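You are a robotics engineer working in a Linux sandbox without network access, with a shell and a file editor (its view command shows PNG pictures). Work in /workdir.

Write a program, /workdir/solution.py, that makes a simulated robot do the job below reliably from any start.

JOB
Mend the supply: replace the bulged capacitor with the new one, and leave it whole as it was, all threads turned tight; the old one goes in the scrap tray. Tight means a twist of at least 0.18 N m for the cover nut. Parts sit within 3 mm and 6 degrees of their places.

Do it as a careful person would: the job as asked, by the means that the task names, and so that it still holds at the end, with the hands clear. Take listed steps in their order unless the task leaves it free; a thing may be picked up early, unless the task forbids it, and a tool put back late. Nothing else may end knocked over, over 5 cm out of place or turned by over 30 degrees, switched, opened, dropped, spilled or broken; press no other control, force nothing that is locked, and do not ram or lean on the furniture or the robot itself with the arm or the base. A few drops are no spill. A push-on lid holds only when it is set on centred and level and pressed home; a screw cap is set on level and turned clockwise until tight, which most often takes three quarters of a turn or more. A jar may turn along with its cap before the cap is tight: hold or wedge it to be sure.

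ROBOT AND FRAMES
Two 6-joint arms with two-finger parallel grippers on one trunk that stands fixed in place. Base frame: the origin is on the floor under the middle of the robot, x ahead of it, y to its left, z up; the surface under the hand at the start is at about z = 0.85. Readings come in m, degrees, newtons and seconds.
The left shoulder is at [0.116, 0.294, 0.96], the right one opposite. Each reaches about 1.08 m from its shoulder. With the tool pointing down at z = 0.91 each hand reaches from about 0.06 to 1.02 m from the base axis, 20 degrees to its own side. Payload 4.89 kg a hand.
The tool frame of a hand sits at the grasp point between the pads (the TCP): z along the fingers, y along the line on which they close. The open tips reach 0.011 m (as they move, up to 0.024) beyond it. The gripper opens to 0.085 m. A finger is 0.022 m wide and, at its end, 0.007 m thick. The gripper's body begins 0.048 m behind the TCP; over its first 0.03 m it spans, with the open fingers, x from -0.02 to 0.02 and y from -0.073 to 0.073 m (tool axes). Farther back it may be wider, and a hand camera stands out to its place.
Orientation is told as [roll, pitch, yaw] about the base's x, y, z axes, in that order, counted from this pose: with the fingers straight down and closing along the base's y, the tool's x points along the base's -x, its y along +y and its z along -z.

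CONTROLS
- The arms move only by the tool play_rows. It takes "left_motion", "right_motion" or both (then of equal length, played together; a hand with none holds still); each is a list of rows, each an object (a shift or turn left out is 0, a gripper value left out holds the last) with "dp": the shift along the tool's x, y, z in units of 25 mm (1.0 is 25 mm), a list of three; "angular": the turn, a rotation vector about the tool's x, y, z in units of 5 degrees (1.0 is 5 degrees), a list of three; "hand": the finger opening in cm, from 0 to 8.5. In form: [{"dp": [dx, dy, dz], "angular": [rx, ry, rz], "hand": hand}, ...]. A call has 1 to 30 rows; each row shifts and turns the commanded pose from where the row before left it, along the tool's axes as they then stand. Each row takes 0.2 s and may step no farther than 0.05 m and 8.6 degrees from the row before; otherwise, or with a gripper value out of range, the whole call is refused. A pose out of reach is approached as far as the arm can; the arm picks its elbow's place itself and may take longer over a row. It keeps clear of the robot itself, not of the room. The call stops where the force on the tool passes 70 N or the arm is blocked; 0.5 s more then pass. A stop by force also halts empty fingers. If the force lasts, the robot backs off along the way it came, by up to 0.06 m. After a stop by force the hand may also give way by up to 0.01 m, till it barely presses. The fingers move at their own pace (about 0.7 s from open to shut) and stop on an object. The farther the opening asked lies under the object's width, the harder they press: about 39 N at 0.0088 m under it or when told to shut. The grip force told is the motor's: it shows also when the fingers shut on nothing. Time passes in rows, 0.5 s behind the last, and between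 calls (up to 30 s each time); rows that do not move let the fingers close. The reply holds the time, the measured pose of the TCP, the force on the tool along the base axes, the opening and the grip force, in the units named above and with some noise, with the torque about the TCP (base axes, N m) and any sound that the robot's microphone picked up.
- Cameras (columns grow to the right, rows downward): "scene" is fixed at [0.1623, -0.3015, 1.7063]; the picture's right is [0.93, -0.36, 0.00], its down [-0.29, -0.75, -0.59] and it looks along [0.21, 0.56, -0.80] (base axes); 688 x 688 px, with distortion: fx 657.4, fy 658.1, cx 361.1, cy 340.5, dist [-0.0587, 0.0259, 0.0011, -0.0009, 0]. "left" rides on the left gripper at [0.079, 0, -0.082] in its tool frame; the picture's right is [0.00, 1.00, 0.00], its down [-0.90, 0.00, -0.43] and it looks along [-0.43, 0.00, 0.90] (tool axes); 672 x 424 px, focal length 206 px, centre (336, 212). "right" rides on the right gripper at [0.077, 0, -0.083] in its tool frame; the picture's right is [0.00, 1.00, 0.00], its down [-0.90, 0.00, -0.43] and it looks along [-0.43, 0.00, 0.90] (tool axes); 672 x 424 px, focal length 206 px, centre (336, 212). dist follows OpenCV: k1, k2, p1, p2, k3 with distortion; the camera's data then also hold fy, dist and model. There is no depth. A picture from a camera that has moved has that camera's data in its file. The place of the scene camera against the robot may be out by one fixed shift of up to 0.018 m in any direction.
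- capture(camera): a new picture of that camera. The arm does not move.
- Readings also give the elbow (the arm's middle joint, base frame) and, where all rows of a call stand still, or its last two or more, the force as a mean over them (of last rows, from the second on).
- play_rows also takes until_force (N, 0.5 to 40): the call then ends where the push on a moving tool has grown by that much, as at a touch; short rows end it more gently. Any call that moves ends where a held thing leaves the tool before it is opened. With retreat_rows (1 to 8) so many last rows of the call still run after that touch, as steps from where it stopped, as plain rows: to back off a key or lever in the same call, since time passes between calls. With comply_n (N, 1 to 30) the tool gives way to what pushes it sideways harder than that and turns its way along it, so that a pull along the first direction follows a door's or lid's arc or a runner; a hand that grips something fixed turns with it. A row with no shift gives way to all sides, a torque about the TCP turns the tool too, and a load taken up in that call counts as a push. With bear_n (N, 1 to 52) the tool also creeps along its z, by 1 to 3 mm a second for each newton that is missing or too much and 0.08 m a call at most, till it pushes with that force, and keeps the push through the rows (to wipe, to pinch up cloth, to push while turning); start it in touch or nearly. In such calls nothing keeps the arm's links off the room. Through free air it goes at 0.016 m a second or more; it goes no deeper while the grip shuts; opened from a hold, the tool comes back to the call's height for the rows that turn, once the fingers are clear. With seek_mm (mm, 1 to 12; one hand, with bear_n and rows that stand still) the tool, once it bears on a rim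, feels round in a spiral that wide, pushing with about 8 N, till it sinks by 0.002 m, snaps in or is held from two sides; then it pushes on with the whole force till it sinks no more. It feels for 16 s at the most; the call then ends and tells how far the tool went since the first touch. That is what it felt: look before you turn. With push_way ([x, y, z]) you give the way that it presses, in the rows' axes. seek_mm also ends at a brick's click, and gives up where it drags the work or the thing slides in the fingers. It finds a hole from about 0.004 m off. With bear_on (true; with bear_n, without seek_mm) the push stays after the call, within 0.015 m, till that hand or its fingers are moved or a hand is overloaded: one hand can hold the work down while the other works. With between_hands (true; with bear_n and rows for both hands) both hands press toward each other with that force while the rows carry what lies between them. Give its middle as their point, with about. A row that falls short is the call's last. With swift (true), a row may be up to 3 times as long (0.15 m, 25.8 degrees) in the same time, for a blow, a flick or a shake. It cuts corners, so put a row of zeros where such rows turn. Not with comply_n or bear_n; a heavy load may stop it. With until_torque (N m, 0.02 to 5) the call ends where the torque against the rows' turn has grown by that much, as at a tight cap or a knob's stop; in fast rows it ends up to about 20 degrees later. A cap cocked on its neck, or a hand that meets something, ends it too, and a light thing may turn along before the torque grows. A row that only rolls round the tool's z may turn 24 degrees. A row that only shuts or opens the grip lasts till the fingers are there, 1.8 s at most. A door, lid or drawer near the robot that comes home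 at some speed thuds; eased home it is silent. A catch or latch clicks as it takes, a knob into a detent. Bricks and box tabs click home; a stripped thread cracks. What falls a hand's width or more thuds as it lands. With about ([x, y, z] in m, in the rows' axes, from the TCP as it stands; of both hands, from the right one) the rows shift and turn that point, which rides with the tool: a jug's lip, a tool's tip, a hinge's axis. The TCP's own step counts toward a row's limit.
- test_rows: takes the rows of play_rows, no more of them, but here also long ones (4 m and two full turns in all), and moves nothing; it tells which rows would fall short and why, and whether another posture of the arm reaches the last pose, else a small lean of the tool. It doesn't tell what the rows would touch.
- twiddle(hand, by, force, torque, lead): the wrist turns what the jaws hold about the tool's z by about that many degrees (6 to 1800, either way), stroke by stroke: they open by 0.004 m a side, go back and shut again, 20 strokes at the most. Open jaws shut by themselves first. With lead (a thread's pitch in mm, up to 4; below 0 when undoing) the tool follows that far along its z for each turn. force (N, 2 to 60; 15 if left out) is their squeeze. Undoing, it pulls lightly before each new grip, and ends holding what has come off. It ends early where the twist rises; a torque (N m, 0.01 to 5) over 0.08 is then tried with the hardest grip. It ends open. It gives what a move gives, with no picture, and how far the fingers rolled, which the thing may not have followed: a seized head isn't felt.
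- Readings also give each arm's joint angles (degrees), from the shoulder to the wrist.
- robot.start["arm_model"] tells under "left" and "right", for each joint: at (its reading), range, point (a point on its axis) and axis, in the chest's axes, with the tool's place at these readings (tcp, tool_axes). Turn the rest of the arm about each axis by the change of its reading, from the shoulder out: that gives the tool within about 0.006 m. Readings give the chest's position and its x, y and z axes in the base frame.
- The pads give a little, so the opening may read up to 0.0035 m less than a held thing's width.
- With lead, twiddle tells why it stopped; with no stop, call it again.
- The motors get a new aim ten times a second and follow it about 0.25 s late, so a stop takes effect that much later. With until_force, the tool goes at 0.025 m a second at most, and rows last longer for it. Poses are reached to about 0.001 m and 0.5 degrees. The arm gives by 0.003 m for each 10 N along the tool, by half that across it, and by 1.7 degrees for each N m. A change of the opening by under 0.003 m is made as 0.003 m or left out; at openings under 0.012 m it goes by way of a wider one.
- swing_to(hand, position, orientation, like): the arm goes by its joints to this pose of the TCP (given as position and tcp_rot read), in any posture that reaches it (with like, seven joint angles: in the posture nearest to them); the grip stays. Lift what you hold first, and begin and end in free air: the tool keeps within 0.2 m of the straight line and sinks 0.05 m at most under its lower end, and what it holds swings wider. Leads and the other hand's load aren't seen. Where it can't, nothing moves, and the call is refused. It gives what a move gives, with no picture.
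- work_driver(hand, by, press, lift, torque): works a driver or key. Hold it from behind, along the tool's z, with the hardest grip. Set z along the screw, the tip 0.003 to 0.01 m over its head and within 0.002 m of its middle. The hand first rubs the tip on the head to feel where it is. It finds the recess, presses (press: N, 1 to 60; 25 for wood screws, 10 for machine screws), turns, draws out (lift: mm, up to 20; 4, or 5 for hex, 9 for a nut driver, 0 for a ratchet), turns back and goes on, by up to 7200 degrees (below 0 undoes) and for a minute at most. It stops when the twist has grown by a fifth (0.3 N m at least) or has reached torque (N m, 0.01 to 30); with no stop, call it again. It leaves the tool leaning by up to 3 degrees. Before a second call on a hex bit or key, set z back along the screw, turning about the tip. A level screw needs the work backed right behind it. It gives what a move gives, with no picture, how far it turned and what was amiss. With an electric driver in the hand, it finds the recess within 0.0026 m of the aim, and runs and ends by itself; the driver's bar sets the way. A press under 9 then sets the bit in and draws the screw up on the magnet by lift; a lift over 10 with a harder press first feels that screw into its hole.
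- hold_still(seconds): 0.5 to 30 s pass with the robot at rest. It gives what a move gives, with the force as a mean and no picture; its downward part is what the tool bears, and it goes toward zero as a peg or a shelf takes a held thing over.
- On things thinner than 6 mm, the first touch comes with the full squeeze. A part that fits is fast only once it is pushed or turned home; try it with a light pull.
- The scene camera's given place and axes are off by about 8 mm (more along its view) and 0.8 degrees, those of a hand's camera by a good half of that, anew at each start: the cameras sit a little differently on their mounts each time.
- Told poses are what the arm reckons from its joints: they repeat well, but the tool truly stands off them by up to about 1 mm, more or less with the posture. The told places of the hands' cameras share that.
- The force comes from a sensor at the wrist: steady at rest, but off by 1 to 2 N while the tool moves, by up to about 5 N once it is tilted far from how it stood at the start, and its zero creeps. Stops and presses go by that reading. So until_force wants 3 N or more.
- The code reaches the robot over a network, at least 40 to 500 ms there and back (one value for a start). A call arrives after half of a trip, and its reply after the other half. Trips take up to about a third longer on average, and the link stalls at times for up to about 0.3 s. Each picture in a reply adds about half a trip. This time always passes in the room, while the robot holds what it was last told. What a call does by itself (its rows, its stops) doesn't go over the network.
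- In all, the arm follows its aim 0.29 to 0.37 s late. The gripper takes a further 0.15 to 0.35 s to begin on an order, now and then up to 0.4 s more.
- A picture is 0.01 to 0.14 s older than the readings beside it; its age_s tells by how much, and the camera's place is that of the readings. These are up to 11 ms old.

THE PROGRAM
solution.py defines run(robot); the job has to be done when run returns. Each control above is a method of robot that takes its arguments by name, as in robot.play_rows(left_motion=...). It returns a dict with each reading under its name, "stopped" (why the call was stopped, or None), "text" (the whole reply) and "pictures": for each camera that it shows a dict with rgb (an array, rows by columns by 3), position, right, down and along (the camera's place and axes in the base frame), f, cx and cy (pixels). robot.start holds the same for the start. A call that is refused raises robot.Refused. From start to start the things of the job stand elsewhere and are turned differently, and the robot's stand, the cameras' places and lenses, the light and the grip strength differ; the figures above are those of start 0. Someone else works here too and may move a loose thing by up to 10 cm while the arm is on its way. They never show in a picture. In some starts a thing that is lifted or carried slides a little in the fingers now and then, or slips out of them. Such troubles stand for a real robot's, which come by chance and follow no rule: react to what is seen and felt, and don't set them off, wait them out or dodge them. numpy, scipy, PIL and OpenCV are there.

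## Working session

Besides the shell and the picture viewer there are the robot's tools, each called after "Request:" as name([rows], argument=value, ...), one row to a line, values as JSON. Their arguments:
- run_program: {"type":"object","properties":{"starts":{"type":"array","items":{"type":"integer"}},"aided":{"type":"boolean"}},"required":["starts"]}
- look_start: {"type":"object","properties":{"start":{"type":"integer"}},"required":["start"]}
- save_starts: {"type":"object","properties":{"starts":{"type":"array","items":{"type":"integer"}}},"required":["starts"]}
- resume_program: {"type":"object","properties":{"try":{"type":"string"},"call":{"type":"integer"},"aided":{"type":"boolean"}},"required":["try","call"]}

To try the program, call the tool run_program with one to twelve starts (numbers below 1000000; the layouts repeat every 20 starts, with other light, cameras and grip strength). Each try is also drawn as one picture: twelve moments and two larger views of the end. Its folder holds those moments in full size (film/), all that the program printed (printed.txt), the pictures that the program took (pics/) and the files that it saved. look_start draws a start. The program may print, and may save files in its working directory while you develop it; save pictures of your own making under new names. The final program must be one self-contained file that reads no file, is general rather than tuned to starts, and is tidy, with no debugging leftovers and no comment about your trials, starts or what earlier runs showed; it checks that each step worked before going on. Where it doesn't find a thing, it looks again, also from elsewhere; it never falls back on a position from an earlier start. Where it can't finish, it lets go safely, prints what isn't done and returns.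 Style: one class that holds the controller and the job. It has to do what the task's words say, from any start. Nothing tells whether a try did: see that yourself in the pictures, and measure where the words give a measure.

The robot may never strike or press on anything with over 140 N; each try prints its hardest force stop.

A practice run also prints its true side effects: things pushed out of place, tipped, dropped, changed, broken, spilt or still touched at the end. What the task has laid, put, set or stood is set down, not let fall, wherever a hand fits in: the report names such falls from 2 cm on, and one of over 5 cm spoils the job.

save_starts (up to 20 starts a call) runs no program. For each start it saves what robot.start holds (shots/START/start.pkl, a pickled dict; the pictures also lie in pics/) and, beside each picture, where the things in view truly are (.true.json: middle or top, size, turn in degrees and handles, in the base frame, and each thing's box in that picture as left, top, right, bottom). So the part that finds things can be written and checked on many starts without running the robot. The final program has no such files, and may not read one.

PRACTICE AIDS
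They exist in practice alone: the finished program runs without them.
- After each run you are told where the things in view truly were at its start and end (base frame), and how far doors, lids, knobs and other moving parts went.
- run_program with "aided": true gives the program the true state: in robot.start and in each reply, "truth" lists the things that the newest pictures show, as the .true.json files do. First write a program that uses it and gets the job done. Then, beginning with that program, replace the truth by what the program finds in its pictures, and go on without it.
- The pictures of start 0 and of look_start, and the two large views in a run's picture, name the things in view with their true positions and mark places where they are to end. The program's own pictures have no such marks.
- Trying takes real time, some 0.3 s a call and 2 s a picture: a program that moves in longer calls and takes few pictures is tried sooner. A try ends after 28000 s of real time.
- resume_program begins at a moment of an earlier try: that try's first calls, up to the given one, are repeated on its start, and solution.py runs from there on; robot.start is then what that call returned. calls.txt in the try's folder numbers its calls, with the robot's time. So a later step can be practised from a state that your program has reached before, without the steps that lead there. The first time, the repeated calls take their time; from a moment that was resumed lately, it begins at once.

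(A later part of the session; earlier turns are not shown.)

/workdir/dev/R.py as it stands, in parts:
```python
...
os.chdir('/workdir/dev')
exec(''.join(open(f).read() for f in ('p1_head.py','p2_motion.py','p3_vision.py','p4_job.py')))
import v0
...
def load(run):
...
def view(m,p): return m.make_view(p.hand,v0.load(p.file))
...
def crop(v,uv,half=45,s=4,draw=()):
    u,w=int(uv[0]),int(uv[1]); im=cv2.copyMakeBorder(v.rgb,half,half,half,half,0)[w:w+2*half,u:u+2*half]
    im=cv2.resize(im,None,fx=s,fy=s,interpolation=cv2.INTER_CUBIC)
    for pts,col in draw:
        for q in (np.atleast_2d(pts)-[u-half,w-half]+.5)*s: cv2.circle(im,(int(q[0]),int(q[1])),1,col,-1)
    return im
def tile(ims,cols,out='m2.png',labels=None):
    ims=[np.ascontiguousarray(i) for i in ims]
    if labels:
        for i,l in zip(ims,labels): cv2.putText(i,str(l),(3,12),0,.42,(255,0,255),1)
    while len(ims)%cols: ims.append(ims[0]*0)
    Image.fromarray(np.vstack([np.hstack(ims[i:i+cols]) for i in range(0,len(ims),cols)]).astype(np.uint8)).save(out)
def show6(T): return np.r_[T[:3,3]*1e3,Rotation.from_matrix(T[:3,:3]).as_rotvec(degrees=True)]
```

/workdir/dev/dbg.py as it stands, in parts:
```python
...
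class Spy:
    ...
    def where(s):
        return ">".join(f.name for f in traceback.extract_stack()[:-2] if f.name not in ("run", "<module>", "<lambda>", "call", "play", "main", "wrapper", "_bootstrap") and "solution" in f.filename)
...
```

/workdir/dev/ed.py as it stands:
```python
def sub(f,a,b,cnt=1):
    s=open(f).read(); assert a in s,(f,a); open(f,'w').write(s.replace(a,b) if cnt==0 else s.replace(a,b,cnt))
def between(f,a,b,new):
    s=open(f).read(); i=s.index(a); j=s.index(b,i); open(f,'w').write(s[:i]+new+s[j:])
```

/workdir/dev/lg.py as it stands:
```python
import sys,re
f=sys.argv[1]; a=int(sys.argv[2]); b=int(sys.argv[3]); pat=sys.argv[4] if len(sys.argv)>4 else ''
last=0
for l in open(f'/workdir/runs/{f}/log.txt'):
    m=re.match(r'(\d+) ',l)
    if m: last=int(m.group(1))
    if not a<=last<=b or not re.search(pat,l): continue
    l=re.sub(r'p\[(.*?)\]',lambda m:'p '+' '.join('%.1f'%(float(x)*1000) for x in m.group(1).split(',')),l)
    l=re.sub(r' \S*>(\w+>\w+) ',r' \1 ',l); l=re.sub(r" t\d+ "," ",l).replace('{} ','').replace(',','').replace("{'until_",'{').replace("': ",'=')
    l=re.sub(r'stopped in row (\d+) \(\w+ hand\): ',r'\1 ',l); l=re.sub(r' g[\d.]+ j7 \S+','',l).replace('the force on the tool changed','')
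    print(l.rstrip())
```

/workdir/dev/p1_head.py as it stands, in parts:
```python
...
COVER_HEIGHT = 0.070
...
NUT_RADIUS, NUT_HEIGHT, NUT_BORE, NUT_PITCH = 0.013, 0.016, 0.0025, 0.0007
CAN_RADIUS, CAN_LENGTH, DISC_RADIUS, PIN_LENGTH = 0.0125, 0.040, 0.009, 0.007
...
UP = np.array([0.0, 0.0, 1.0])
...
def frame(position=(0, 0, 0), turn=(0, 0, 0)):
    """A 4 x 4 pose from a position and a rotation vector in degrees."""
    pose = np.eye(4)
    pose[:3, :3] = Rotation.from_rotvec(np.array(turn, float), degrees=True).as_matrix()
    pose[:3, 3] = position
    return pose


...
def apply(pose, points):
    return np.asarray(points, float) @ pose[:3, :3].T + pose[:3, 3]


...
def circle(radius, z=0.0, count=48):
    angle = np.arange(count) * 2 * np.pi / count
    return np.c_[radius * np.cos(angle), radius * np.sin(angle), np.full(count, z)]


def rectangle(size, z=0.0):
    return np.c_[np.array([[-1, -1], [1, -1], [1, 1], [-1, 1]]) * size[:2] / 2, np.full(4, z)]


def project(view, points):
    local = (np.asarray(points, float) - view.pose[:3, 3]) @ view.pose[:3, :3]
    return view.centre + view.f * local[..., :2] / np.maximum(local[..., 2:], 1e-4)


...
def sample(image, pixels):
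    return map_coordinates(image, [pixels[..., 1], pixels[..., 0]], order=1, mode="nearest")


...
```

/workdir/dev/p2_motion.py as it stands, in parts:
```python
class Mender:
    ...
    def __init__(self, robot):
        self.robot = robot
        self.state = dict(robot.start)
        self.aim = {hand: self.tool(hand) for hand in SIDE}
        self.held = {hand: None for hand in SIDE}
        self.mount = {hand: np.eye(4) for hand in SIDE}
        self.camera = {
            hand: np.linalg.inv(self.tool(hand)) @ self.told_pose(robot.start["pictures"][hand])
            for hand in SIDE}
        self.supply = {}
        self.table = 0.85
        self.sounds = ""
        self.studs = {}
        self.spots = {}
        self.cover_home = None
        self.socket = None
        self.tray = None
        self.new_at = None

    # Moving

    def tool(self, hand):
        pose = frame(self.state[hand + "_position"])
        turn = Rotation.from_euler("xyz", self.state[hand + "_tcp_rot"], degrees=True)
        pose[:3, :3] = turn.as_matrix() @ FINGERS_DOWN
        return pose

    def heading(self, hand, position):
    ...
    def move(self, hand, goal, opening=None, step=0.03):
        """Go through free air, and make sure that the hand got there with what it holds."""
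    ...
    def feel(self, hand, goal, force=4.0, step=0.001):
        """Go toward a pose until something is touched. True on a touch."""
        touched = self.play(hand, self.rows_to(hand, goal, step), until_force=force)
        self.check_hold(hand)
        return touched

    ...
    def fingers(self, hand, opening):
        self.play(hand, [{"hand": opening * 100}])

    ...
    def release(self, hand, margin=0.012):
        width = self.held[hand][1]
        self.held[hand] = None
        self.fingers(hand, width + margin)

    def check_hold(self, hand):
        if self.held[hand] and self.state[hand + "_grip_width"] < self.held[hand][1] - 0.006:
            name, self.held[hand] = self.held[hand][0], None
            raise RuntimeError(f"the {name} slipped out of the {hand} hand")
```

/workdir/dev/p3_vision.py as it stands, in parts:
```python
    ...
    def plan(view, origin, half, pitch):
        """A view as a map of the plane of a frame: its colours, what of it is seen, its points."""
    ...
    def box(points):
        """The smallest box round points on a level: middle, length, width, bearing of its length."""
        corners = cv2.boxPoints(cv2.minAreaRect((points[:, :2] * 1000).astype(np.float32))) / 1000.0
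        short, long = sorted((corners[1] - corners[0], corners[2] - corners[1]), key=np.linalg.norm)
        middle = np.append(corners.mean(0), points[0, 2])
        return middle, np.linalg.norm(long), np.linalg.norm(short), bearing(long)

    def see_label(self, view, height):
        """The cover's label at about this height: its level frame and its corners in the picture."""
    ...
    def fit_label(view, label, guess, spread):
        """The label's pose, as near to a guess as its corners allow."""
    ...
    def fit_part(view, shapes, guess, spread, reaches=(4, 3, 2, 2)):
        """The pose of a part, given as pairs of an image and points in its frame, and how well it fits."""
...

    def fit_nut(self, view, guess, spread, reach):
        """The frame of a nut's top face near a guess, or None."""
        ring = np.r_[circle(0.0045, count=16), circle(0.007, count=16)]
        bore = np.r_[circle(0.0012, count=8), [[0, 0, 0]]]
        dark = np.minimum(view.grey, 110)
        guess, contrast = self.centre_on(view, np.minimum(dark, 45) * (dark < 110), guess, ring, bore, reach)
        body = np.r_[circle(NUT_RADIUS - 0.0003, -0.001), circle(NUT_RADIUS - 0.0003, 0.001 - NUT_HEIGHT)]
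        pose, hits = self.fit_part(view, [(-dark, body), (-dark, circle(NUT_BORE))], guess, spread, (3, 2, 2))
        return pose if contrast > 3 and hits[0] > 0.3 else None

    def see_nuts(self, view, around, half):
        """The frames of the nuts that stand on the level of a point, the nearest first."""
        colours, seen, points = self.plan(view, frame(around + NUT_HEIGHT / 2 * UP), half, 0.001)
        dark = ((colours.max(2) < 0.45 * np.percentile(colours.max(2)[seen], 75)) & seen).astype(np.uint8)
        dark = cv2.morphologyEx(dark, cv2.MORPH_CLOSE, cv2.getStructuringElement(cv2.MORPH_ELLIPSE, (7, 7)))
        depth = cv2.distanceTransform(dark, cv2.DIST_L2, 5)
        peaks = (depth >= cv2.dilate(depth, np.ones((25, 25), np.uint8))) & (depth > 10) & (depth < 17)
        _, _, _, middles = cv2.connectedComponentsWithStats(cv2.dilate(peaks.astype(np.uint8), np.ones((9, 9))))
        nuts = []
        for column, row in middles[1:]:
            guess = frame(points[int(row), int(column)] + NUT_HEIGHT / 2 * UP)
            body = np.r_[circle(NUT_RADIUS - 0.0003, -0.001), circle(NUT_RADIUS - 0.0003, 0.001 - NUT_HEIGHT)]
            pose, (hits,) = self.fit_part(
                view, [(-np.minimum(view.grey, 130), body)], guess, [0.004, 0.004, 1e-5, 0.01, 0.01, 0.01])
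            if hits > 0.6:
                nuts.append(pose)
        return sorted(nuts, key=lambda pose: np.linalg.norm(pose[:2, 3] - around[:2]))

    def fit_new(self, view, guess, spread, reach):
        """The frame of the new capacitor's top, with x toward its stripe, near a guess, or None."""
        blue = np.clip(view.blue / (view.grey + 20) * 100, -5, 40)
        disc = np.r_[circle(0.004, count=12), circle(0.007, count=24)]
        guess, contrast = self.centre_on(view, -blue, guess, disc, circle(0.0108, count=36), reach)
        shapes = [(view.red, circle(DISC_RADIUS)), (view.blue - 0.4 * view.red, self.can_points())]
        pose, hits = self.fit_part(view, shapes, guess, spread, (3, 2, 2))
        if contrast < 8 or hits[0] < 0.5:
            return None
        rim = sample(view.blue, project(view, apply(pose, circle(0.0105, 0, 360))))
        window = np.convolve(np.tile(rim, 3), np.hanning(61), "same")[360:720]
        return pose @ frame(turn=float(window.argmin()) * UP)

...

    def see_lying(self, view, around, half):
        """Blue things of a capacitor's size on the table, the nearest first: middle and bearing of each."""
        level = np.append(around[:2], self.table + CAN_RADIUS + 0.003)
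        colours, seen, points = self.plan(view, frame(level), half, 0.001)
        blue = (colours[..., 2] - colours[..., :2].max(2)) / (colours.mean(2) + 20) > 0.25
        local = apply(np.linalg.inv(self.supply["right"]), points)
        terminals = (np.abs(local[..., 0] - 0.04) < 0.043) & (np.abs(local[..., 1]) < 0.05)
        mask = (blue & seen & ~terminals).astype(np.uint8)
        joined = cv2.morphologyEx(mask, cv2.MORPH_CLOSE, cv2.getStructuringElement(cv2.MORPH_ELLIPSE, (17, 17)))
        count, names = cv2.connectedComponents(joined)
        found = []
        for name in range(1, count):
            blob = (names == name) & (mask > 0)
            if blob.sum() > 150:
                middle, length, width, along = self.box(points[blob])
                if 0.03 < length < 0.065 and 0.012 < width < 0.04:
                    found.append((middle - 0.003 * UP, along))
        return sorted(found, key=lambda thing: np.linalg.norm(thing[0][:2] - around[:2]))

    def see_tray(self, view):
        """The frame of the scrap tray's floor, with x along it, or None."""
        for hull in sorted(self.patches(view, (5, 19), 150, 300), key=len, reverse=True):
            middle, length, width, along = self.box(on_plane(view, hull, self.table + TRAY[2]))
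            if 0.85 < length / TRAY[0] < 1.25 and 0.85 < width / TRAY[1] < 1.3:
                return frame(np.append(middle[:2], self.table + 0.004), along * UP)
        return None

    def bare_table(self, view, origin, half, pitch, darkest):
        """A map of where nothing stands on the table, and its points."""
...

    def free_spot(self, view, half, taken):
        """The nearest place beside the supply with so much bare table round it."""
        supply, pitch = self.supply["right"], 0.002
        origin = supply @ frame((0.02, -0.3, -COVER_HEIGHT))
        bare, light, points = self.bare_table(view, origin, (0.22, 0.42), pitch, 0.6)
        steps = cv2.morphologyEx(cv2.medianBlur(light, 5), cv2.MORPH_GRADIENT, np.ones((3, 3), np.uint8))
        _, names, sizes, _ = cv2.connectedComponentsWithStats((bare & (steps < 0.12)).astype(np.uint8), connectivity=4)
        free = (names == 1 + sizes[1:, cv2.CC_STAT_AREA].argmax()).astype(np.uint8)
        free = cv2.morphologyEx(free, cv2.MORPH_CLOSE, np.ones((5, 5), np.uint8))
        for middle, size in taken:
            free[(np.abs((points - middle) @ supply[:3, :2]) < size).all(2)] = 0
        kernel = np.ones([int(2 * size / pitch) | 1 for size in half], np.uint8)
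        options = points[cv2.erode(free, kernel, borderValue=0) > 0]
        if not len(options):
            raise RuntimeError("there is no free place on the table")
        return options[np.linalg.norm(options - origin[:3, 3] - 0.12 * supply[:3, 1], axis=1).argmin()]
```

View /workdir/dev/m2.png

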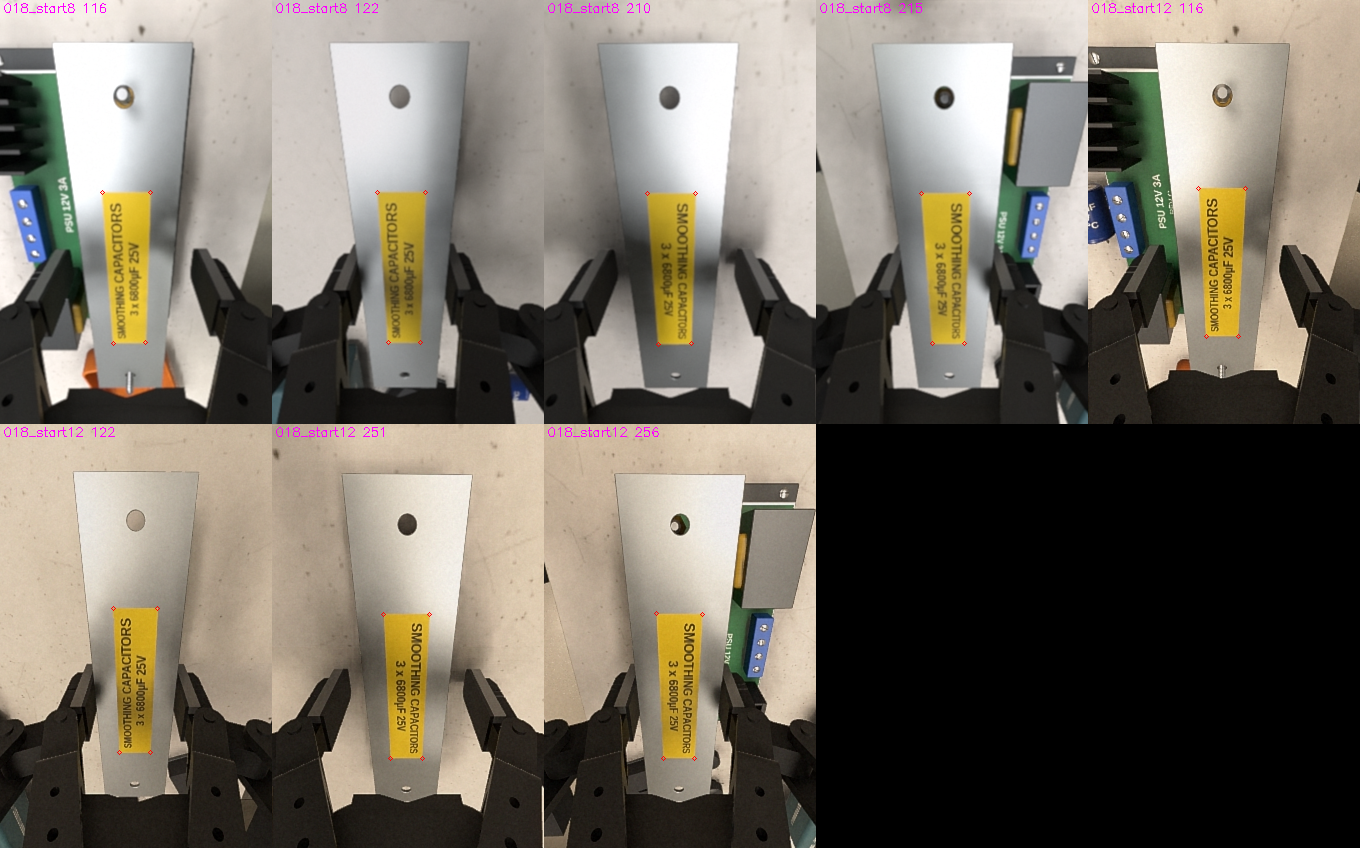

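```bash
cd /workdir/dev && cat > t6.py <<'E'
from R import *
ims=[];lab=[]
for run in ('018_start8','018_start12','018_start16','018_start1'):
    m,P=load(run)
    for p in P:
        if p.where.startswith('take_off_nut'):
            v=view(m,p); ims.append(crop(v,(336,275),42,3)); lab.append(f'{run[4:]} {p.n}')
        if 'cover' in p.where and 'look_down' not in p.where:
            v=view(m,p); l=m.see_label(v,v.tool[2,3])
            if l: print(run,p.n,show6(np.linalg.inv(v.tool)@m.fit_label(v,l,l.pose,[.003,.003,.003,3,.3,2]))[:3])
tile(ims,6,labels=lab)
E
python3 t6.py; python3 lg.py 018_start12 112 126
```

```text
018_start8 116 [ 0.85 -1.2   0.7 ]
018_start8 122 [0.72 0.28 1.18]
018_start8 210 [ 0.55 -0.56  0.3 ]
018_start8 215 [0.62 0.41 0.34]
018_start12 116 [ 1.89 -0.02 -0.79]
018_start12 122 [2.04 0.51 4.03]
018_start12 251 [0.4  0.15 1.27]
018_start12 256 [0.45 0.51 1.23]
018_start16 116 [ 0.74 -1.72 -0.14]
018_start16 122 [ 0.68 -0.29 -0.4 ]
018_start1 116 [ 0.95 -0.3   0.36]
018_start1 122 [ 0.95 -0.22  0.34]
112 r rise>move p 463.0 -275.6 985.3 r[0.2 0.2 123.0] F[-0.2 -0.4 -1.3] M[0.08 -0.03 -0.01] w0.0382
113 r travel>move p 415.4 -39.9 984.4 r[-0.2 0.3 89.9] F[0.8 -0.8 0.1] M[0.14 0.14 0.0] w0.068
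114 r travel>move p 415.7 -40.0 955.2 r[-0.1 0.3 89.9] F[-0.1 0.2 0.0] M[0.01 -0.02 0.02] w0.068
115 r grip_cover>feel {force=4.0} p 415.2 -40.3 919.9 r[0.0 0.3 89.9] F[-0.7 0.0 0.6] M[0.04 -0.1 0.03] w0.068
116 PIC right take_off_cover>grip_cover>look
117 r grasp>fingers p 415.1 -40.3 920.0 r[0.0 0.3 89.9] F[-0.3 -0.9 0.2] M[0.1 -0.05 0.01] w0.0439
118 r take_off_cover>move p 415.4 -40.2 940.5 r[0.0 0.3 89.9] F[-0.2 -0.4 -1.9] M[0.05 -0.05 0.0] w0.0439
119 r rise>move p 415.4 -40.3 969.3 r[0.0 0.3 89.9] F[0.1 -0.1 -1.9] M[0.02 0.01 -0.02] w0.0439
120 r travel>move p 445.2 -418.2 970.6 r[0.1 0.2 89.9] F[-0.4 -0.8 -1.6] M[0.13 -0.08 0.01] w0.0439
121 r travel>move p 445.4 -418.4 916.1 r[0.1 0.2 89.9] F[-0.2 -0.3 -0.9] M[0.05 -0.04 0.0] w0.0439
122 PIC right take_off_cover>look
123 r lower>feel {force=4.0} p 445.5 -418.5 889.6 r[0.1 0.2 89.9] F[-0.3 -0.8 -0.8] M[0.14 -0.03 0.02] w0.0439
124 r lower>feel {force=4.0} p 445.4 -418.3 879.1 r[0.1 0.3 89.9] F[-0.2 -0.4 -0.2] M[0.05 -0.02 0.02] w0.0439 STOP 15 the force on the tool change
125 r release>fingers p 445.3 -418.3 879.1 r[0.1 0.3 89.9] F[-0.1 -0.4 -0.6] M[0.08 0.01 0.03] w0.0644
126 r rise>move p 444.6 -418.6 985.3 r[0.0 0.3 89.9] F[0.1 0.1 -1.1] M[-0.02 0.0 0.01] w0.0644
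NOTE STEP scrap the old capacitor
```

View /workdir/dev/m2.png

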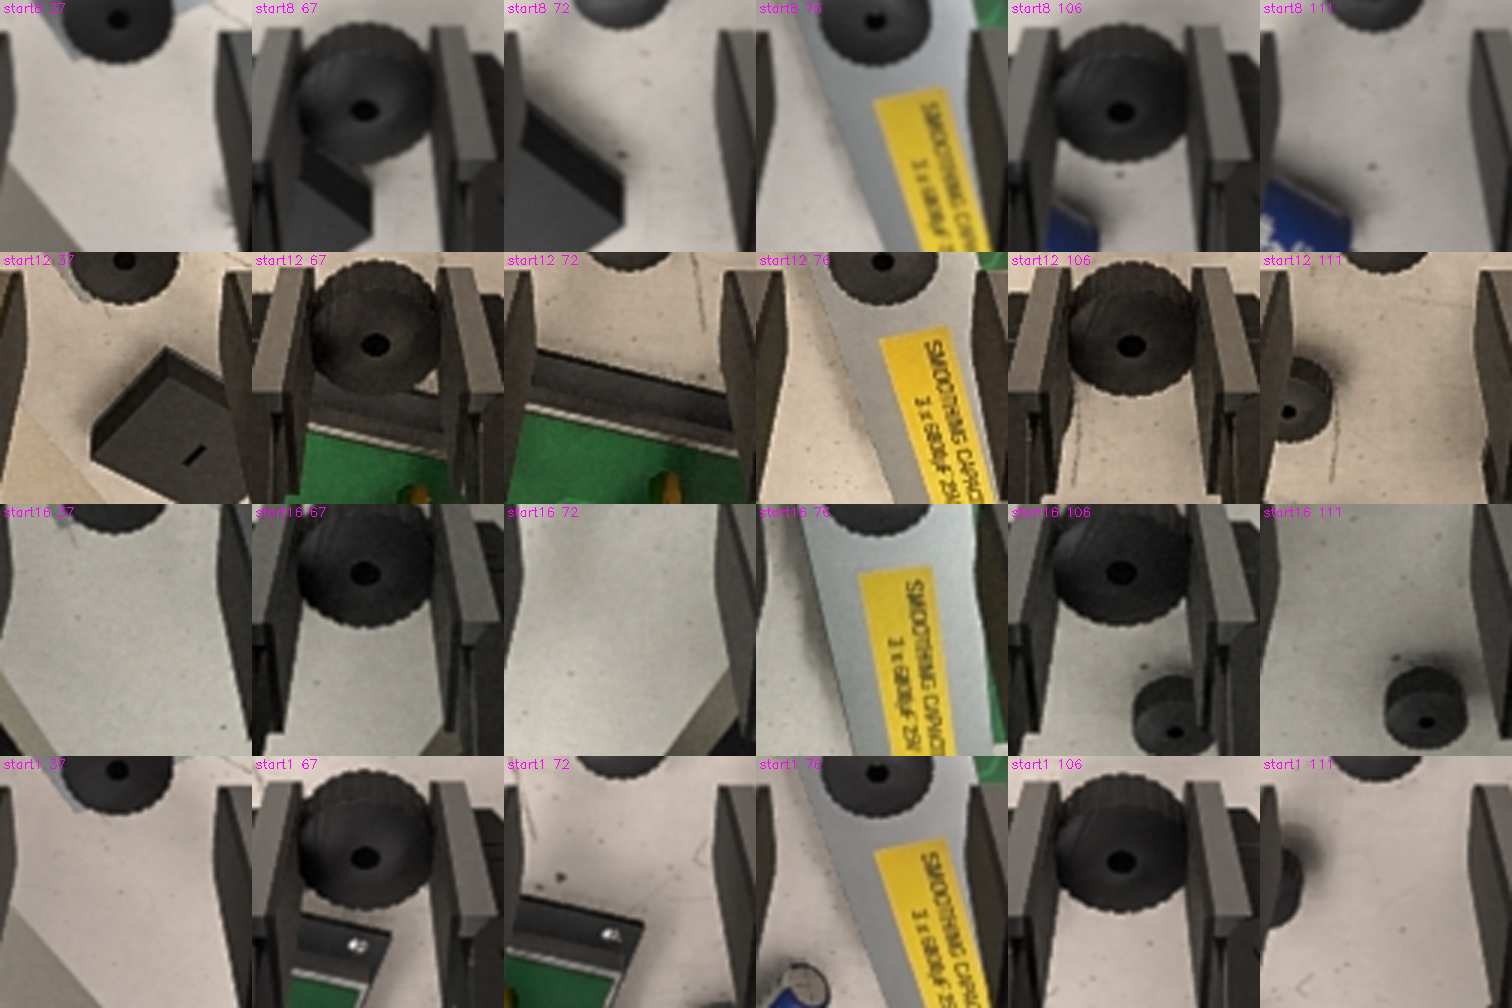

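```bash
cd /workdir/dev && grep NOTE ../runs/018_start1/log.txt | tail -6; cat > t6.py <<'E'
from R import *
ims=[];lab=[]
for run in ('018_start1','018_start12','018_start16','018_start8'):
    m,P=load(run)
    for p in P:
        if 'pick_new' in p.where and 'look_down_on' in p.where:
            t=[t for t in p.truth if t['name']=='new capacitor']
            if not t: continue
            c=np.array(t[0]['centre']); v=view(m,p)
            f=m.see_lying(v,c,0.06)
            col,seen,pts=m.plan(v,frame(c),0.05,0.0005)
            if len(ims)<32:
                ims.append(col[::-1,::-1].astype(np.uint8)); lab.append(f'{run[9:]} {p.n} '+(str(np.round((f[0][0]-c)[:2]*1e3,1))+' %d'%f[0][1] if f else 'none'))
tile(ims,8,labels=lab)
E
python3 t6.py
```

```text
NOTE STEP take off the second nut
NOTE STEP take off the cover
NOTE STEP scrap the old capacitor
NOTE STEP fit the new capacitor
NOTE gaps [0.0325 0.0025] blue [-0.0726  0.289 ] [ 0.3305 -0.1177  0.8624] 220.9144
NOTE gaps [0.0325 0.0025] blue [-0.0614  0.2456] [ 0.3393 -0.1278  0.8624] 220.8151
```

View /workdir/dev/m2.png

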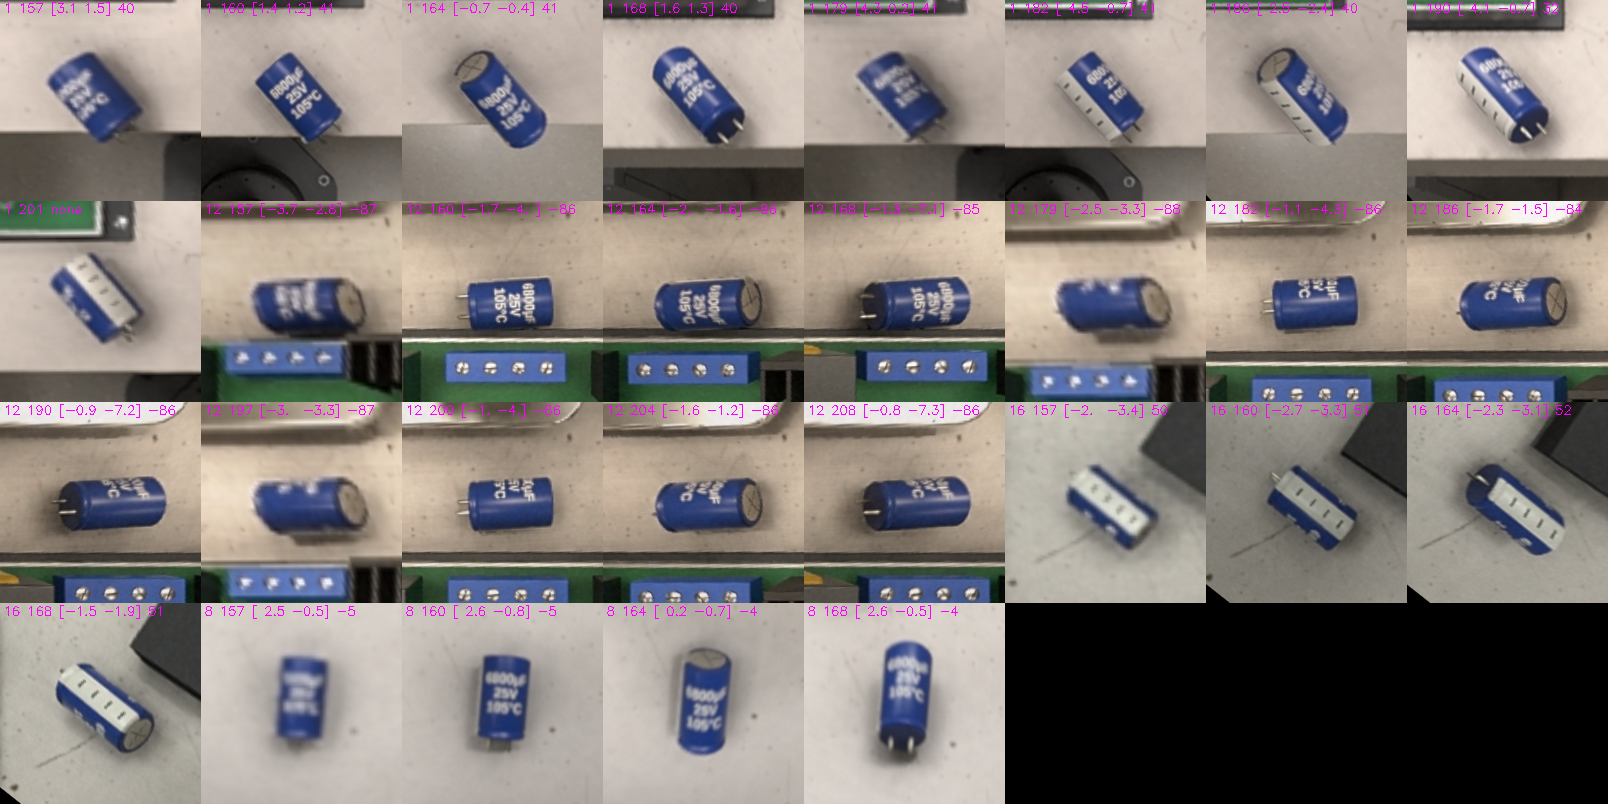

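```bash
cd /workdir/dev && cp p3_vision.py p3_old.txt && cp p4_job.py p4_old.txt && cat > e1.py <<'E'
from ed import *
# ---- motion
between('p2_motion.py','        self.supply = {}\n','    # Moving','''        self.supply = {}
        self.table = 0.85
        self.edge = -np.inf
        self.sounds = ""
        self.places = {}
        self.turned = {}
        self.cover_home = None
        self.cover_yaw = None
        self.seat = None

''')
between('p2_motion.py','    def check_hold','zzz' if False else '            raise RuntimeError(f"the {name} slipped','''    def check_hold(self, hand):
        if self.held[hand] and self.state[hand + "_grip_width"] < self.held[hand][1] - 0.006:
            name, self.held[hand] = self.held[hand][0], None
            self.places[name] = np.append(self.tool(hand)[:2, 3], self.table)
''')
open('p2_motion.py','a').write('''    def back_off(self, hand):
        """Draw a hand back from its work; it keeps only what comes along freely."""
        if not self.held[hand]:
            self.fingers(hand, min(self.state[hand + "_grip_width"] + 0.01, 0.085))
        self.aim[hand] = self.tool(hand)
        if self.feel(hand, self.aim[hand] @ frame(-0.02 * UP), step=0.002) and self.held[hand]:
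            self.release(hand)
        self.move(hand, self.aim[hand] @ frame(-0.04 * UP))

''')
# ---- vision
between('p3_vision.py','    def fit_nut(','    def see_nuts','''    def fit_nut(self, view, guess):
        """The frame of a nut's top face near a guess, or None."""
        body = np.r_[circle(NUT_RADIUS - 0.0003, -0.001), circle(NUT_RADIUS - 0.0003, 0.001 - NUT_HEIGHT)]
        pose, (hits,) = self.fit_part(
            view, [(-np.minimum(view.grey, 130), body)], guess, [0.004, 0.004, 1e-5, 0.01, 0.01, 0.01])
        return pose if hits > 0.6 and self.is_nut(view, pose) else None

    @staticmethod
    def is_nut(view, top):
        """Whether this frame lies on a dark disc with a lighter ground round it."""
        inside, outside = (sample(view.grey, project(view, apply(top, points)))
                           for points in (circle(0.009), circle(0.02, -NUT_HEIGHT)))
        return np.percentile(inside, 75) < 0.6 * np.percentile(outside, 70)

''')
between('p3_vision.py','        nuts = []\n','    def fit_new','''        nuts = [self.fit_nut(view, frame(points[int(row), int(column)] + NUT_HEIGHT / 2 * UP))
                for column, row in middles[1:]]
        return min((nut for nut in nuts if nut is not None), default=None,
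                   key=lambda nut: np.linalg.norm(nut[:2, 3] - around[:2]))

''')
sub('p3_vision.py','''    def see_nuts(self, view, around, half):
        """The frames of the nuts that stand on the level of a point, the nearest first."""
        colours, seen, points = self.plan(view, frame(around + NUT_HEIGHT / 2 * UP), half, 0.001)''','''    def see_nut(self, view, around):
        """The frame of the nut that stands on the table nearest to a point, or None."""
        colours, seen, points = self.plan(view, frame(around + NUT_HEIGHT / 2 * UP), 0.25, 0.001)''')
between('p3_vision.py','    def see_lying','    def see_tray','''    def blue_points(self, view, around, half):
        """A map of what is blue at the height of a lying capacitor, but for the terminals, and its points."""
        level = np.append(around[:2], self.table + CAN_RADIUS + 0.002)
        colours, seen, points = self.plan(view, frame(level), half, 0.001)
        blue = (colours[..., 2] - colours[..., :2].max(2)) / (colours.mean(2) + 20) > 0.25
        block = apply(self.supply["right"], np.r_[rectangle(TERMINALS, -0.065), rectangle(TERMINALS, -0.044)]
                      + (TERMINALS_AT, 0, 0))
        hidden = cv2.fillConvexPoly(np.zeros(view.grey.shape, np.uint8),
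                                    cv2.convexHull(project(view, block).round().astype(np.int32)), 1)
        return blue & seen & (sample(hidden, project(view, points)) == 0), points

    def see_lying(self, view, around):
        """The middle and the bearing of the new capacitor that lies on the table, or None."""
        blue, points = self.blue_points(view, around, 0.35)
        disc = cv2.getStructuringElement(cv2.MORPH_ELLIPSE, (19, 19))
        count, names = cv2.connectedComponents(cv2.morphologyEx(blue.astype(np.uint8), cv2.MORPH_CLOSE, disc))
        found = []
        for name in range(1, count):
            blob = (names == name) & blue
            if blob.sum() > 120:
                middle, length, width, along = self.box(points[blob])
                if 0.031 < length < 0.065 and 0.006 < width < 0.04:
                    found.append((middle - 0.002 * UP, along))
        return min(found, default=None, key=lambda thing: np.linalg.norm(thing[0][:2] - around[:2]))

''')
between('p3_vision.py','    def free_spot','        kernel = np.ones([int','''    def free_spot(self, view, half):
        """The nearest place beside the supply with so much bare table round it."""
        supply, pitch = self.supply["right"], 0.002
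        origin = supply @ frame((0.02, -0.3, -COVER_HEIGHT))
        bare, light, points = self.bare_table(view, origin, (0.22, 0.42), pitch, 0.6)
        steps = cv2.morphologyEx(cv2.medianBlur(light, 5), cv2.MORPH_GRADIENT, np.ones((3, 3), np.uint8))
        _, names, sizes, _ = cv2.connectedComponentsWithStats((bare & (steps < 0.12)).astype(np.uint8), connectivity=4)
        free = (names == 1 + sizes[1:, cv2.CC_STAT_AREA].argmax()).astype(np.uint8)
        self.edge = np.percentile(points[free > 0][:, 0], 0.5) - 0.004
        free = cv2.morphologyEx(free, cv2.MORPH_CLOSE, np.ones((5, 5), np.uint8))
''')
sub('p1_head.py','TRAY = ','TERMINALS, TERMINALS_AT = np.array([0.018, 0.066]), 0.066\nTRAY = ')
E
python3 e1.py; cat > t6.py <<'E'
from R import *
ims=[];lab=[]
for run in ('018_start1','018_start12','018_start16','018_start8'):
    m,P=load(run)
    for p in [p for p in P if 'pick_new' in p.where and 'look_down_on' in p.where][:2]:
        v=view(m,p); S=m.supply['right']
        block = apply(S, np.r_[rectangle(TERMINALS, -0.065), rectangle(TERMINALS, -0.044)]+ (TERMINALS_AT, 0, 0))
        uv=project(v,block); ims.append(crop(v,np.clip(uv.mean(0),0,420) if 0 else uv.mean(0),50,3,[(uv,(255,0,0))]))
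        if 'survey' in p.where:
            m.free_spot(v,(.05,.045)); print(m.edge-S[0,3])
tile(ims,4)
E
python3 t6.py
```

```text
-0.10576401860339169
-0.10606281719634203
-0.10554320534949885Traceback (most recent call last):
  File "/workdir/dev/t6.py", line 8, in <module>
    uv=project(v,block); ims.append(crop(v,np.clip(uv.mean(0),0,420) if 0 else uv.mean(0),50,3,[(uv,(255,0,0))]))
                                    ~~~~^^^^^^^^^^^^^^^^^^^^^^^^^^^^^^^^^^^^^^^^^^^^^^^^^^^^^^^^^^^^^^^^^^^^^^^^
  File "/workdir/dev/R.py", line 21, in crop
    im=cv2.resize(im,None,fx=s,fy=s,interpolation=cv2.INTER_CUBIC)
cv2.error: OpenCV(4.12.0) /io/opencv/modules/imgproc/src/resize.cpp:4208: error: (-215:Assertion failed) !ssize.empty() in function 'resize'
```

View /workdir/dev/m2.png

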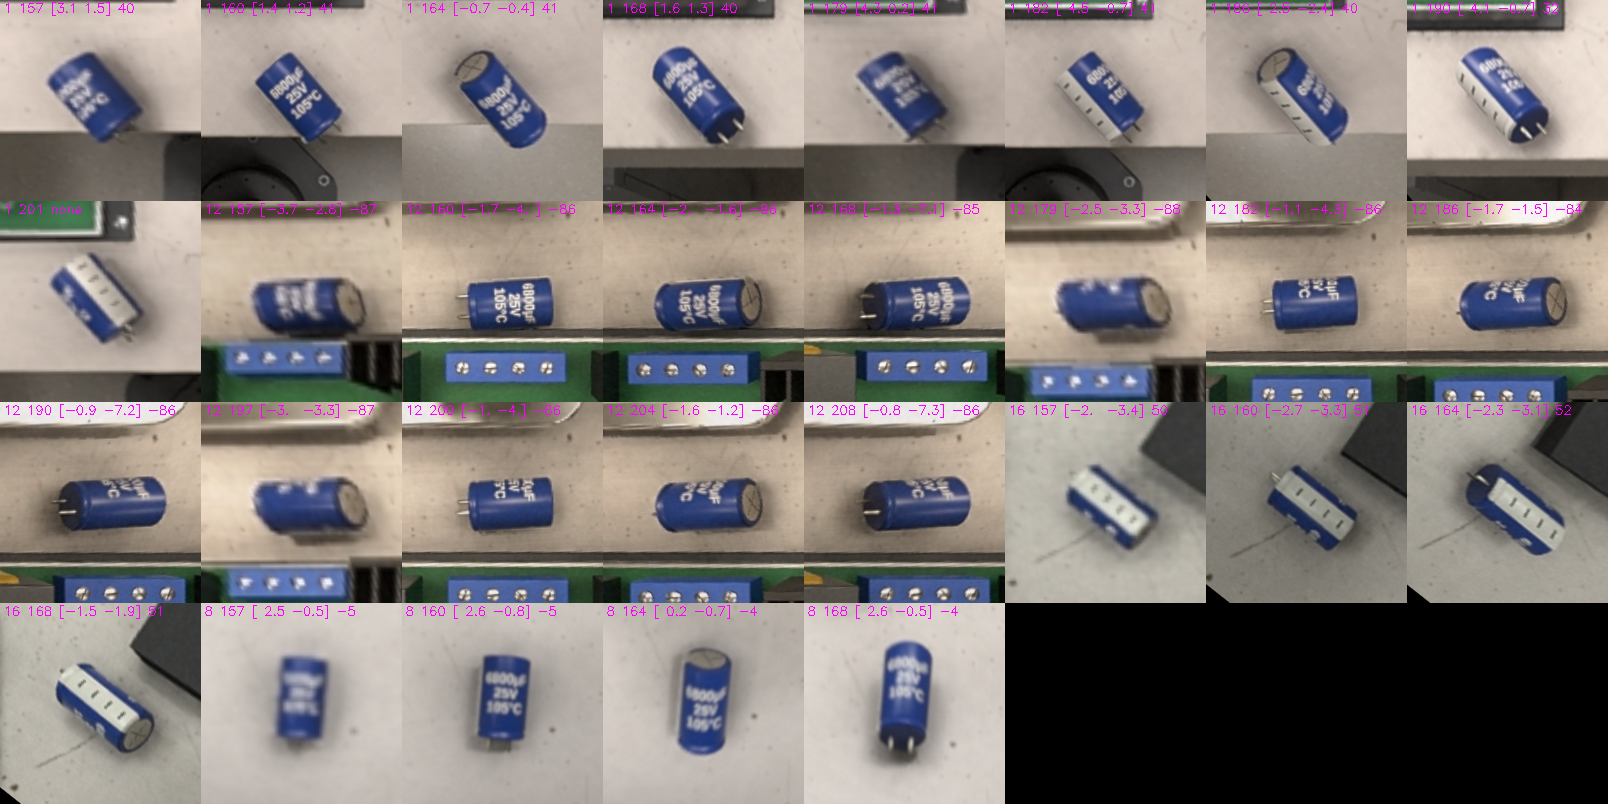

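```bash
cd /workdir/dev && cat > t6.py <<'E'
from R import *
ims=[];lab=[]
for run in ('018_start1','018_start12','018_start16','018_start8'):
    m,P=load(run)
    for p in [p for p in P if 'pick_new' in p.where and 'look_down_on' in p.where][:4]:
        v=view(m,p); S=m.supply['right']
        block = apply(S, np.r_[rectangle(TERMINALS, -0.065), rectangle(TERMINALS, -0.044)]+ (TERMINALS_AT, 0, 0))
        uv=project(v,block); c=uv.mean(0)
        if 0<c[0]<672 and 0<c[1]<300 and len(ims)<10: ims.append(crop(v,c,45,3,[(uv,(255,0,0))]))
tile(ims,5)
E
python3 t6.py
```

```text
(no output)
```

View /workdir/dev/m2.png

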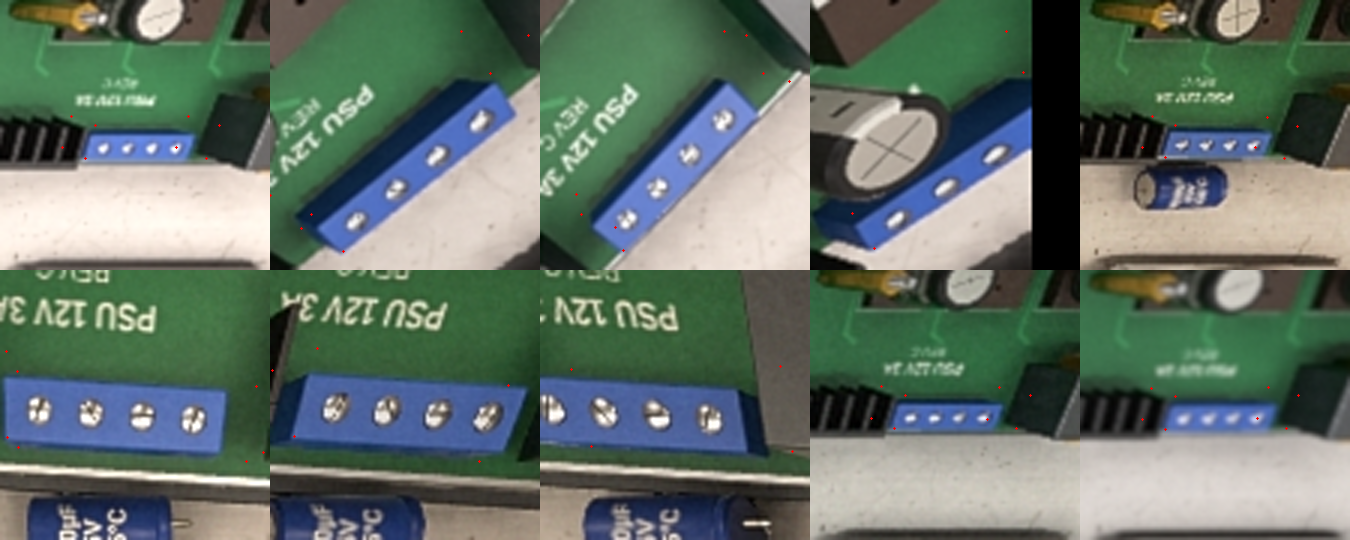

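```bash
cd /workdir/dev && cat > t6.py <<'E'
from R import *
for run in ('018_start1','018_start8'):
    m,P=load(run); S=m.supply['right']
    V=[view(m,p) for p in P if p.hand=='right' and ('calibrate' in p.where or 'look_down_on' in p.where)][:14]
    for z in np.arange(-.066,-.03,.003):
        acc=0;n=0
        for v in V:
            col,seen,pts=m.plan(v,S@frame((.066,0,z)),(.025,.05),.001)
            b=((col[...,2]-col[...,:2].max(2))/(col.mean(2)+20)>.25)&seen
            b=cv2.morphologyEx(b.astype(np.uint8),cv2.MORPH_CLOSE,np.ones((7,7),np.uint8))
            if b.sum()>450 and seen.mean()>.9: acc=acc+b;n+=1
        q=np.argwhere(acc>=n-1)
        print(run,round(z,3),n,len(q),(q.min(0)-[25-66,50],q.max(0)-[25-66,50]) if len(q) else '')
E
python3 t6.py
```

```text
018_start1 -0.066 12 550 (array([ 70, -21]), array([82, 23]))
018_start1 -0.063 12 633 (array([ 68, -23]), array([81, 23]))
018_start1 -0.06 12 704 (array([ 66, -25]), array([80, 23]))
018_start1 -0.057 12 773 (array([ 64, -27]), array([79, 22]))
018_start1 -0.054 12 812 (array([ 63, -29]), array([78, 22]))
018_start1 -0.051 12 842 (array([ 62, -31]), array([77, 22]))
018_start1 -0.048 12 849 (array([ 61, -33]), array([76, 22]))
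018_start1 -0.045 11 834 (array([ 61, -34]), array([75, 22]))
018_start1 -0.042 11 738 (array([ 60, -33]), array([73, 20]))
018_start1 -0.039 11 643 (array([ 59, -33]), array([71, 18]))
018_start1 -0.036 11 469 (array([ 59, -32]), array([68, 15]))
018_start1 -0.033 11 385 (array([ 58, -32]), array([66, 12]))
018_start1 -0.03 11 272 (array([ 57, -31]), array([63, 10]))
018_start8 -0.066 8 605 (array([ 68, -21]), array([82, 24]))
018_start8 -0.063 8 659 (array([ 67, -23]), array([81, 23]))
018_start8 -0.06 8 711 (array([ 66, -25]), array([80, 23]))
018_start8 -0.057 8 741 (array([ 65, -27]), array([79, 23]))
018_start8 -0.054 8 794 (array([ 63, -29]), array([78, 23]))
018_start8 -0.051 7 846 (array([ 62, -31]), array([77, 23]))
018_start8 -0.048 7 871 (array([ 61, -34]), array([77, 23]))
018_start8 -0.045 7 885 (array([ 60, -34]), array([76, 22]))
018_start8 -0.042 7 828 (array([ 60, -34]), array([75, 22]))
018_start8 -0.039 7 807 (array([ 59, -33]), array([74, 20]))
018_start8 -0.036 7 716 (array([ 58, -32]), array([72, 17]))
018_start8 -0.033 7 637 (array([ 58, -32]), array([71, 15]))
018_start8 -0.03 7 585 (array([ 57, -31]), array([70, 12]))
```

```bash
cd /workdir/dev && python3 lg.py 018_start12 224 262; python3 lg.py 018_start8 186 202 'NOTE|feel'
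```

```text
224 r hand_over>move p 414.9 -330.1 980.1 r[-0.5 -45.0 90.4] F[-0.1 -0.2 1.4] M[-0.12 0.07 -0.04] w0.0454
225 PIC left fit_in_new>hand_over>look
226 r rise>move p 414.7 -330.1 1030.3 r[-0.4 -44.9 90.4] F[-0.7 -0.3 0.1] M[0.03 -0.01 -0.1] w0.0454
227 r rest>move p 449.7 -479.3 1151.0 r[0.0 -0.3 -0.2] F[-0.5 -0.3 -0.3] M[0.06 -0.09 0.01] w0.0454
228 PIC left fit_in_new>held_new>look
NOTE held [ -0.27  -0.38  -0.24   0.     0.45 -61.  ]
229 l rise>move p 416.1 -241.6 999.8 r[-44.8 0.0 0.0] F[0.6 -0.1 0.4] M[0.03 0.04 -0.05] w0.0248
230 l fit_in_new>move p 416.4 -41.5 1000.5 r[0.1 0.4 61.0] F[0.1 -0.7 -0.2] M[0.09 -0.02 -0.01] w0.0248
231 PIC left fit_in_new>look
232 l fit_in_new>move p 415.9 -41.4 940.4 r[0.1 0.4 60.9] F[0.7 0.0 0.0] M[0.0 0.06 0.02] w0.0248
233 PIC left fit_in_new>held_new>look
NOTE held [  0.44  -0.37   0.88  -0.03   0.43 -59.  ]
234 l lower>feel {force=4.0} p 416.5 -40.8 939.9 r[0.2 0.4 59.1] F[0.3 0.0 0.1] M[-0.01 0.02 0.02] w0.0248
235 l lower>feel {force=4.0} p 416.6 -40.9 925.4 r[0.1 0.4 59.1] F[0.9 -0.5 0.8] M[0.13 0.08 0.01] w0.0248 STOP 19
236 l fit_in_new>feel {force=10} p 416.6 -40.9 925.4 r[0.1 0.4 59.1] F[0.8 -0.8 0.8] M[0.1 0.04 0.0] w0.0248 STOP 7
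237 l fit_in_new>feel {force=20} p 416.6 -40.9 925.4 r[0.2 0.4 59.1] F[0.9 -0.7 0.7] M[0.1 0.05 0.0] w0.0248 STOP 11
238 l fit_in_new>feel {force=30} p 416.0 -40.9 919.2 r[0.0 0.4 59.1] F[1.0 -0.3 0.8] M[0.01 0.06 -0.02] w0.0248 STOP 21  snap
239 PIC left fit_in_new>look
240 l release>fingers p 416.0 -40.9 919.2 r[0.0 0.4 59.1] F[1.0 -0.7 0.1] M[0.1 0.14 0.0] w0.0331
241 l rise>move p 415.9 -40.8 985.3 r[0.0 0.4 59.1] F[0.5 -0.1 -0.7] M[0.01 0.05 -0.02] w0.0331
242 l travel>move p 492.8 -41.7 989.6 r[0.1 0.2 0.0] F[-0.5 -0.4 -0.2] M[0.06 -0.09 0.0] w0.0331
243 PIC left fit_in_new>look_down_on>look
244 l rise>move p 492.7 -41.4 1029.6 r[0.1 0.1 0.1] F[0.7 -0.1 -0.4] M[0.01 0.08 -0.02] w0.0331
245 l rest>move p 451.3 479.8 1150.2 r[-0.1 0.1 0.1] F[0.6 -0.2 -0.6] M[0.05 0.07 -0.02] w0.0331
NOTE STEP put on the cover
246 r travel>move p 522.6 -417.8 1017.7 r[0.0 -0.2 -0.2] F[-1.1 -0.8 0.5] M[0.15 -0.16 0.01] w0.068
247 PIC right put_on_cover>look_down_on>look
248 r travel>move p 445.1 -418.2 985.7 r[0.3 0.0 -90.1] F[0.3 -0.5 -0.4] M[0.1 0.03 0.03] w0.068
249 r travel>move p 445.4 -418.3 911.2 r[0.2 0.0 -90.0] F[-0.4 -0.7 -0.2] M[0.13 -0.06 0.03] w0.068
250 r grip_cover>feel {force=4.0} p 445.8 -418.4 876.1 r[0.2 0.0 -90.0] F[-0.6 -0.1 -0.4] M[0.02 -0.1 0.01] w0.068
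251 PIC right put_on_cover>grip_cover>look
252 r grasp>fingers p 445.8 -418.4 876.1 r[0.2 0.0 -90.0] F[-0.8 -0.1 0.8] M[0.2 -0.07 0.08] w0.0439
253 r rise>move p 445.3 -418.1 970.3 r[0.2 0.0 -90.0] F[0.0 -0.6 -1.7] M[0.1 0.0 -0.01] w0.0439
254 r travel>move p 416.9 -40.1 970.7 r[0.5 -0.1 -90.4] F[-0.6 -0.2 -1.6] M[0.07 -0.1 0.0] w0.0439
255 r travel>move p 416.8 -40.1 942.5 r[0.6 -0.1 -90.5] F[-0.4 -0.1 -0.6] M[0.05 -0.06 0.01] w0.0439
256 PIC right put_on_cover>look
257 r lower>feel {force=4.0} p 416.4 -40.7 936.3 r[0.6 -0.8 -90.5] F[-0.2 0.0 -1.2] M[0.02 0.0 0.02] w0.0439
258 r lower>feel {force=4.0} p 416.1 -40.4 922.2 r[0.6 -0.4 -90.4] F[-0.1 0.2 0.4] M[0.09 -0.04 -0.01] w0.0439 STOP 18 the force on the tool change
259 r release>fingers p 416.9 -41.2 922.1 r[0.5 -0.3 -90.4] F[-0.6 -0.7 -0.4] M[0.13 -0.08 0.02] w0.0644
260 r rise>move p 416.3 -41.0 985.1 r[0.4 -0.4 -90.4] F[-0.8 0.1 -0.7] M[0.02 -0.1 0.02] w0.0644
261 PIC right put_on_cover>look
NOTE STEP put on the first nut
262 r travel>move p 541.2 -275.5 985.2 r[0.1 0.2 0.3] F[-0.7 -0.1 -0.2] M[0.01 -0.07 0.03] w0.0601
NOTE held [ 0.36 -0.07 -0.8  -0.03  0.34  1.  ]
NOTE held [ 0.62 -0.09 -0.41 -0.04  0.36  1.  ]
194 l lower>feel {force=4.0} p 467.5 10.2 926.7 r[-0.3 0.2 -0.7] F[0.1 -0.7 0.3] M[0.03 -0.01 0.07] w0.0248 STOP 20
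195 l fit_in_new>feel {force=10} p 467.6 10.3 925.8 r[-0.3 0.2 -0.7] F[-0.3 -0.5 0.8] M[-0.02 -0.08 0.08] w0.0248 STOP 7
196 l fit_in_new>feel {force=20} p 467.7 10.1 923.8 r[-0.3 0.2 -0.7] F[1.3 -1.0 0.2] M[-0.08 0.04 0.07] w0.0248 STOP 13
197 l fit_in_new>feel {force=30} p 467.7 10.1 920.4 r[-0.3 0.0 -0.7] F[0.6 -0.8 0.2] M[-0.05 -0.05 0.06] w0.0248 STOP 19  snap
```

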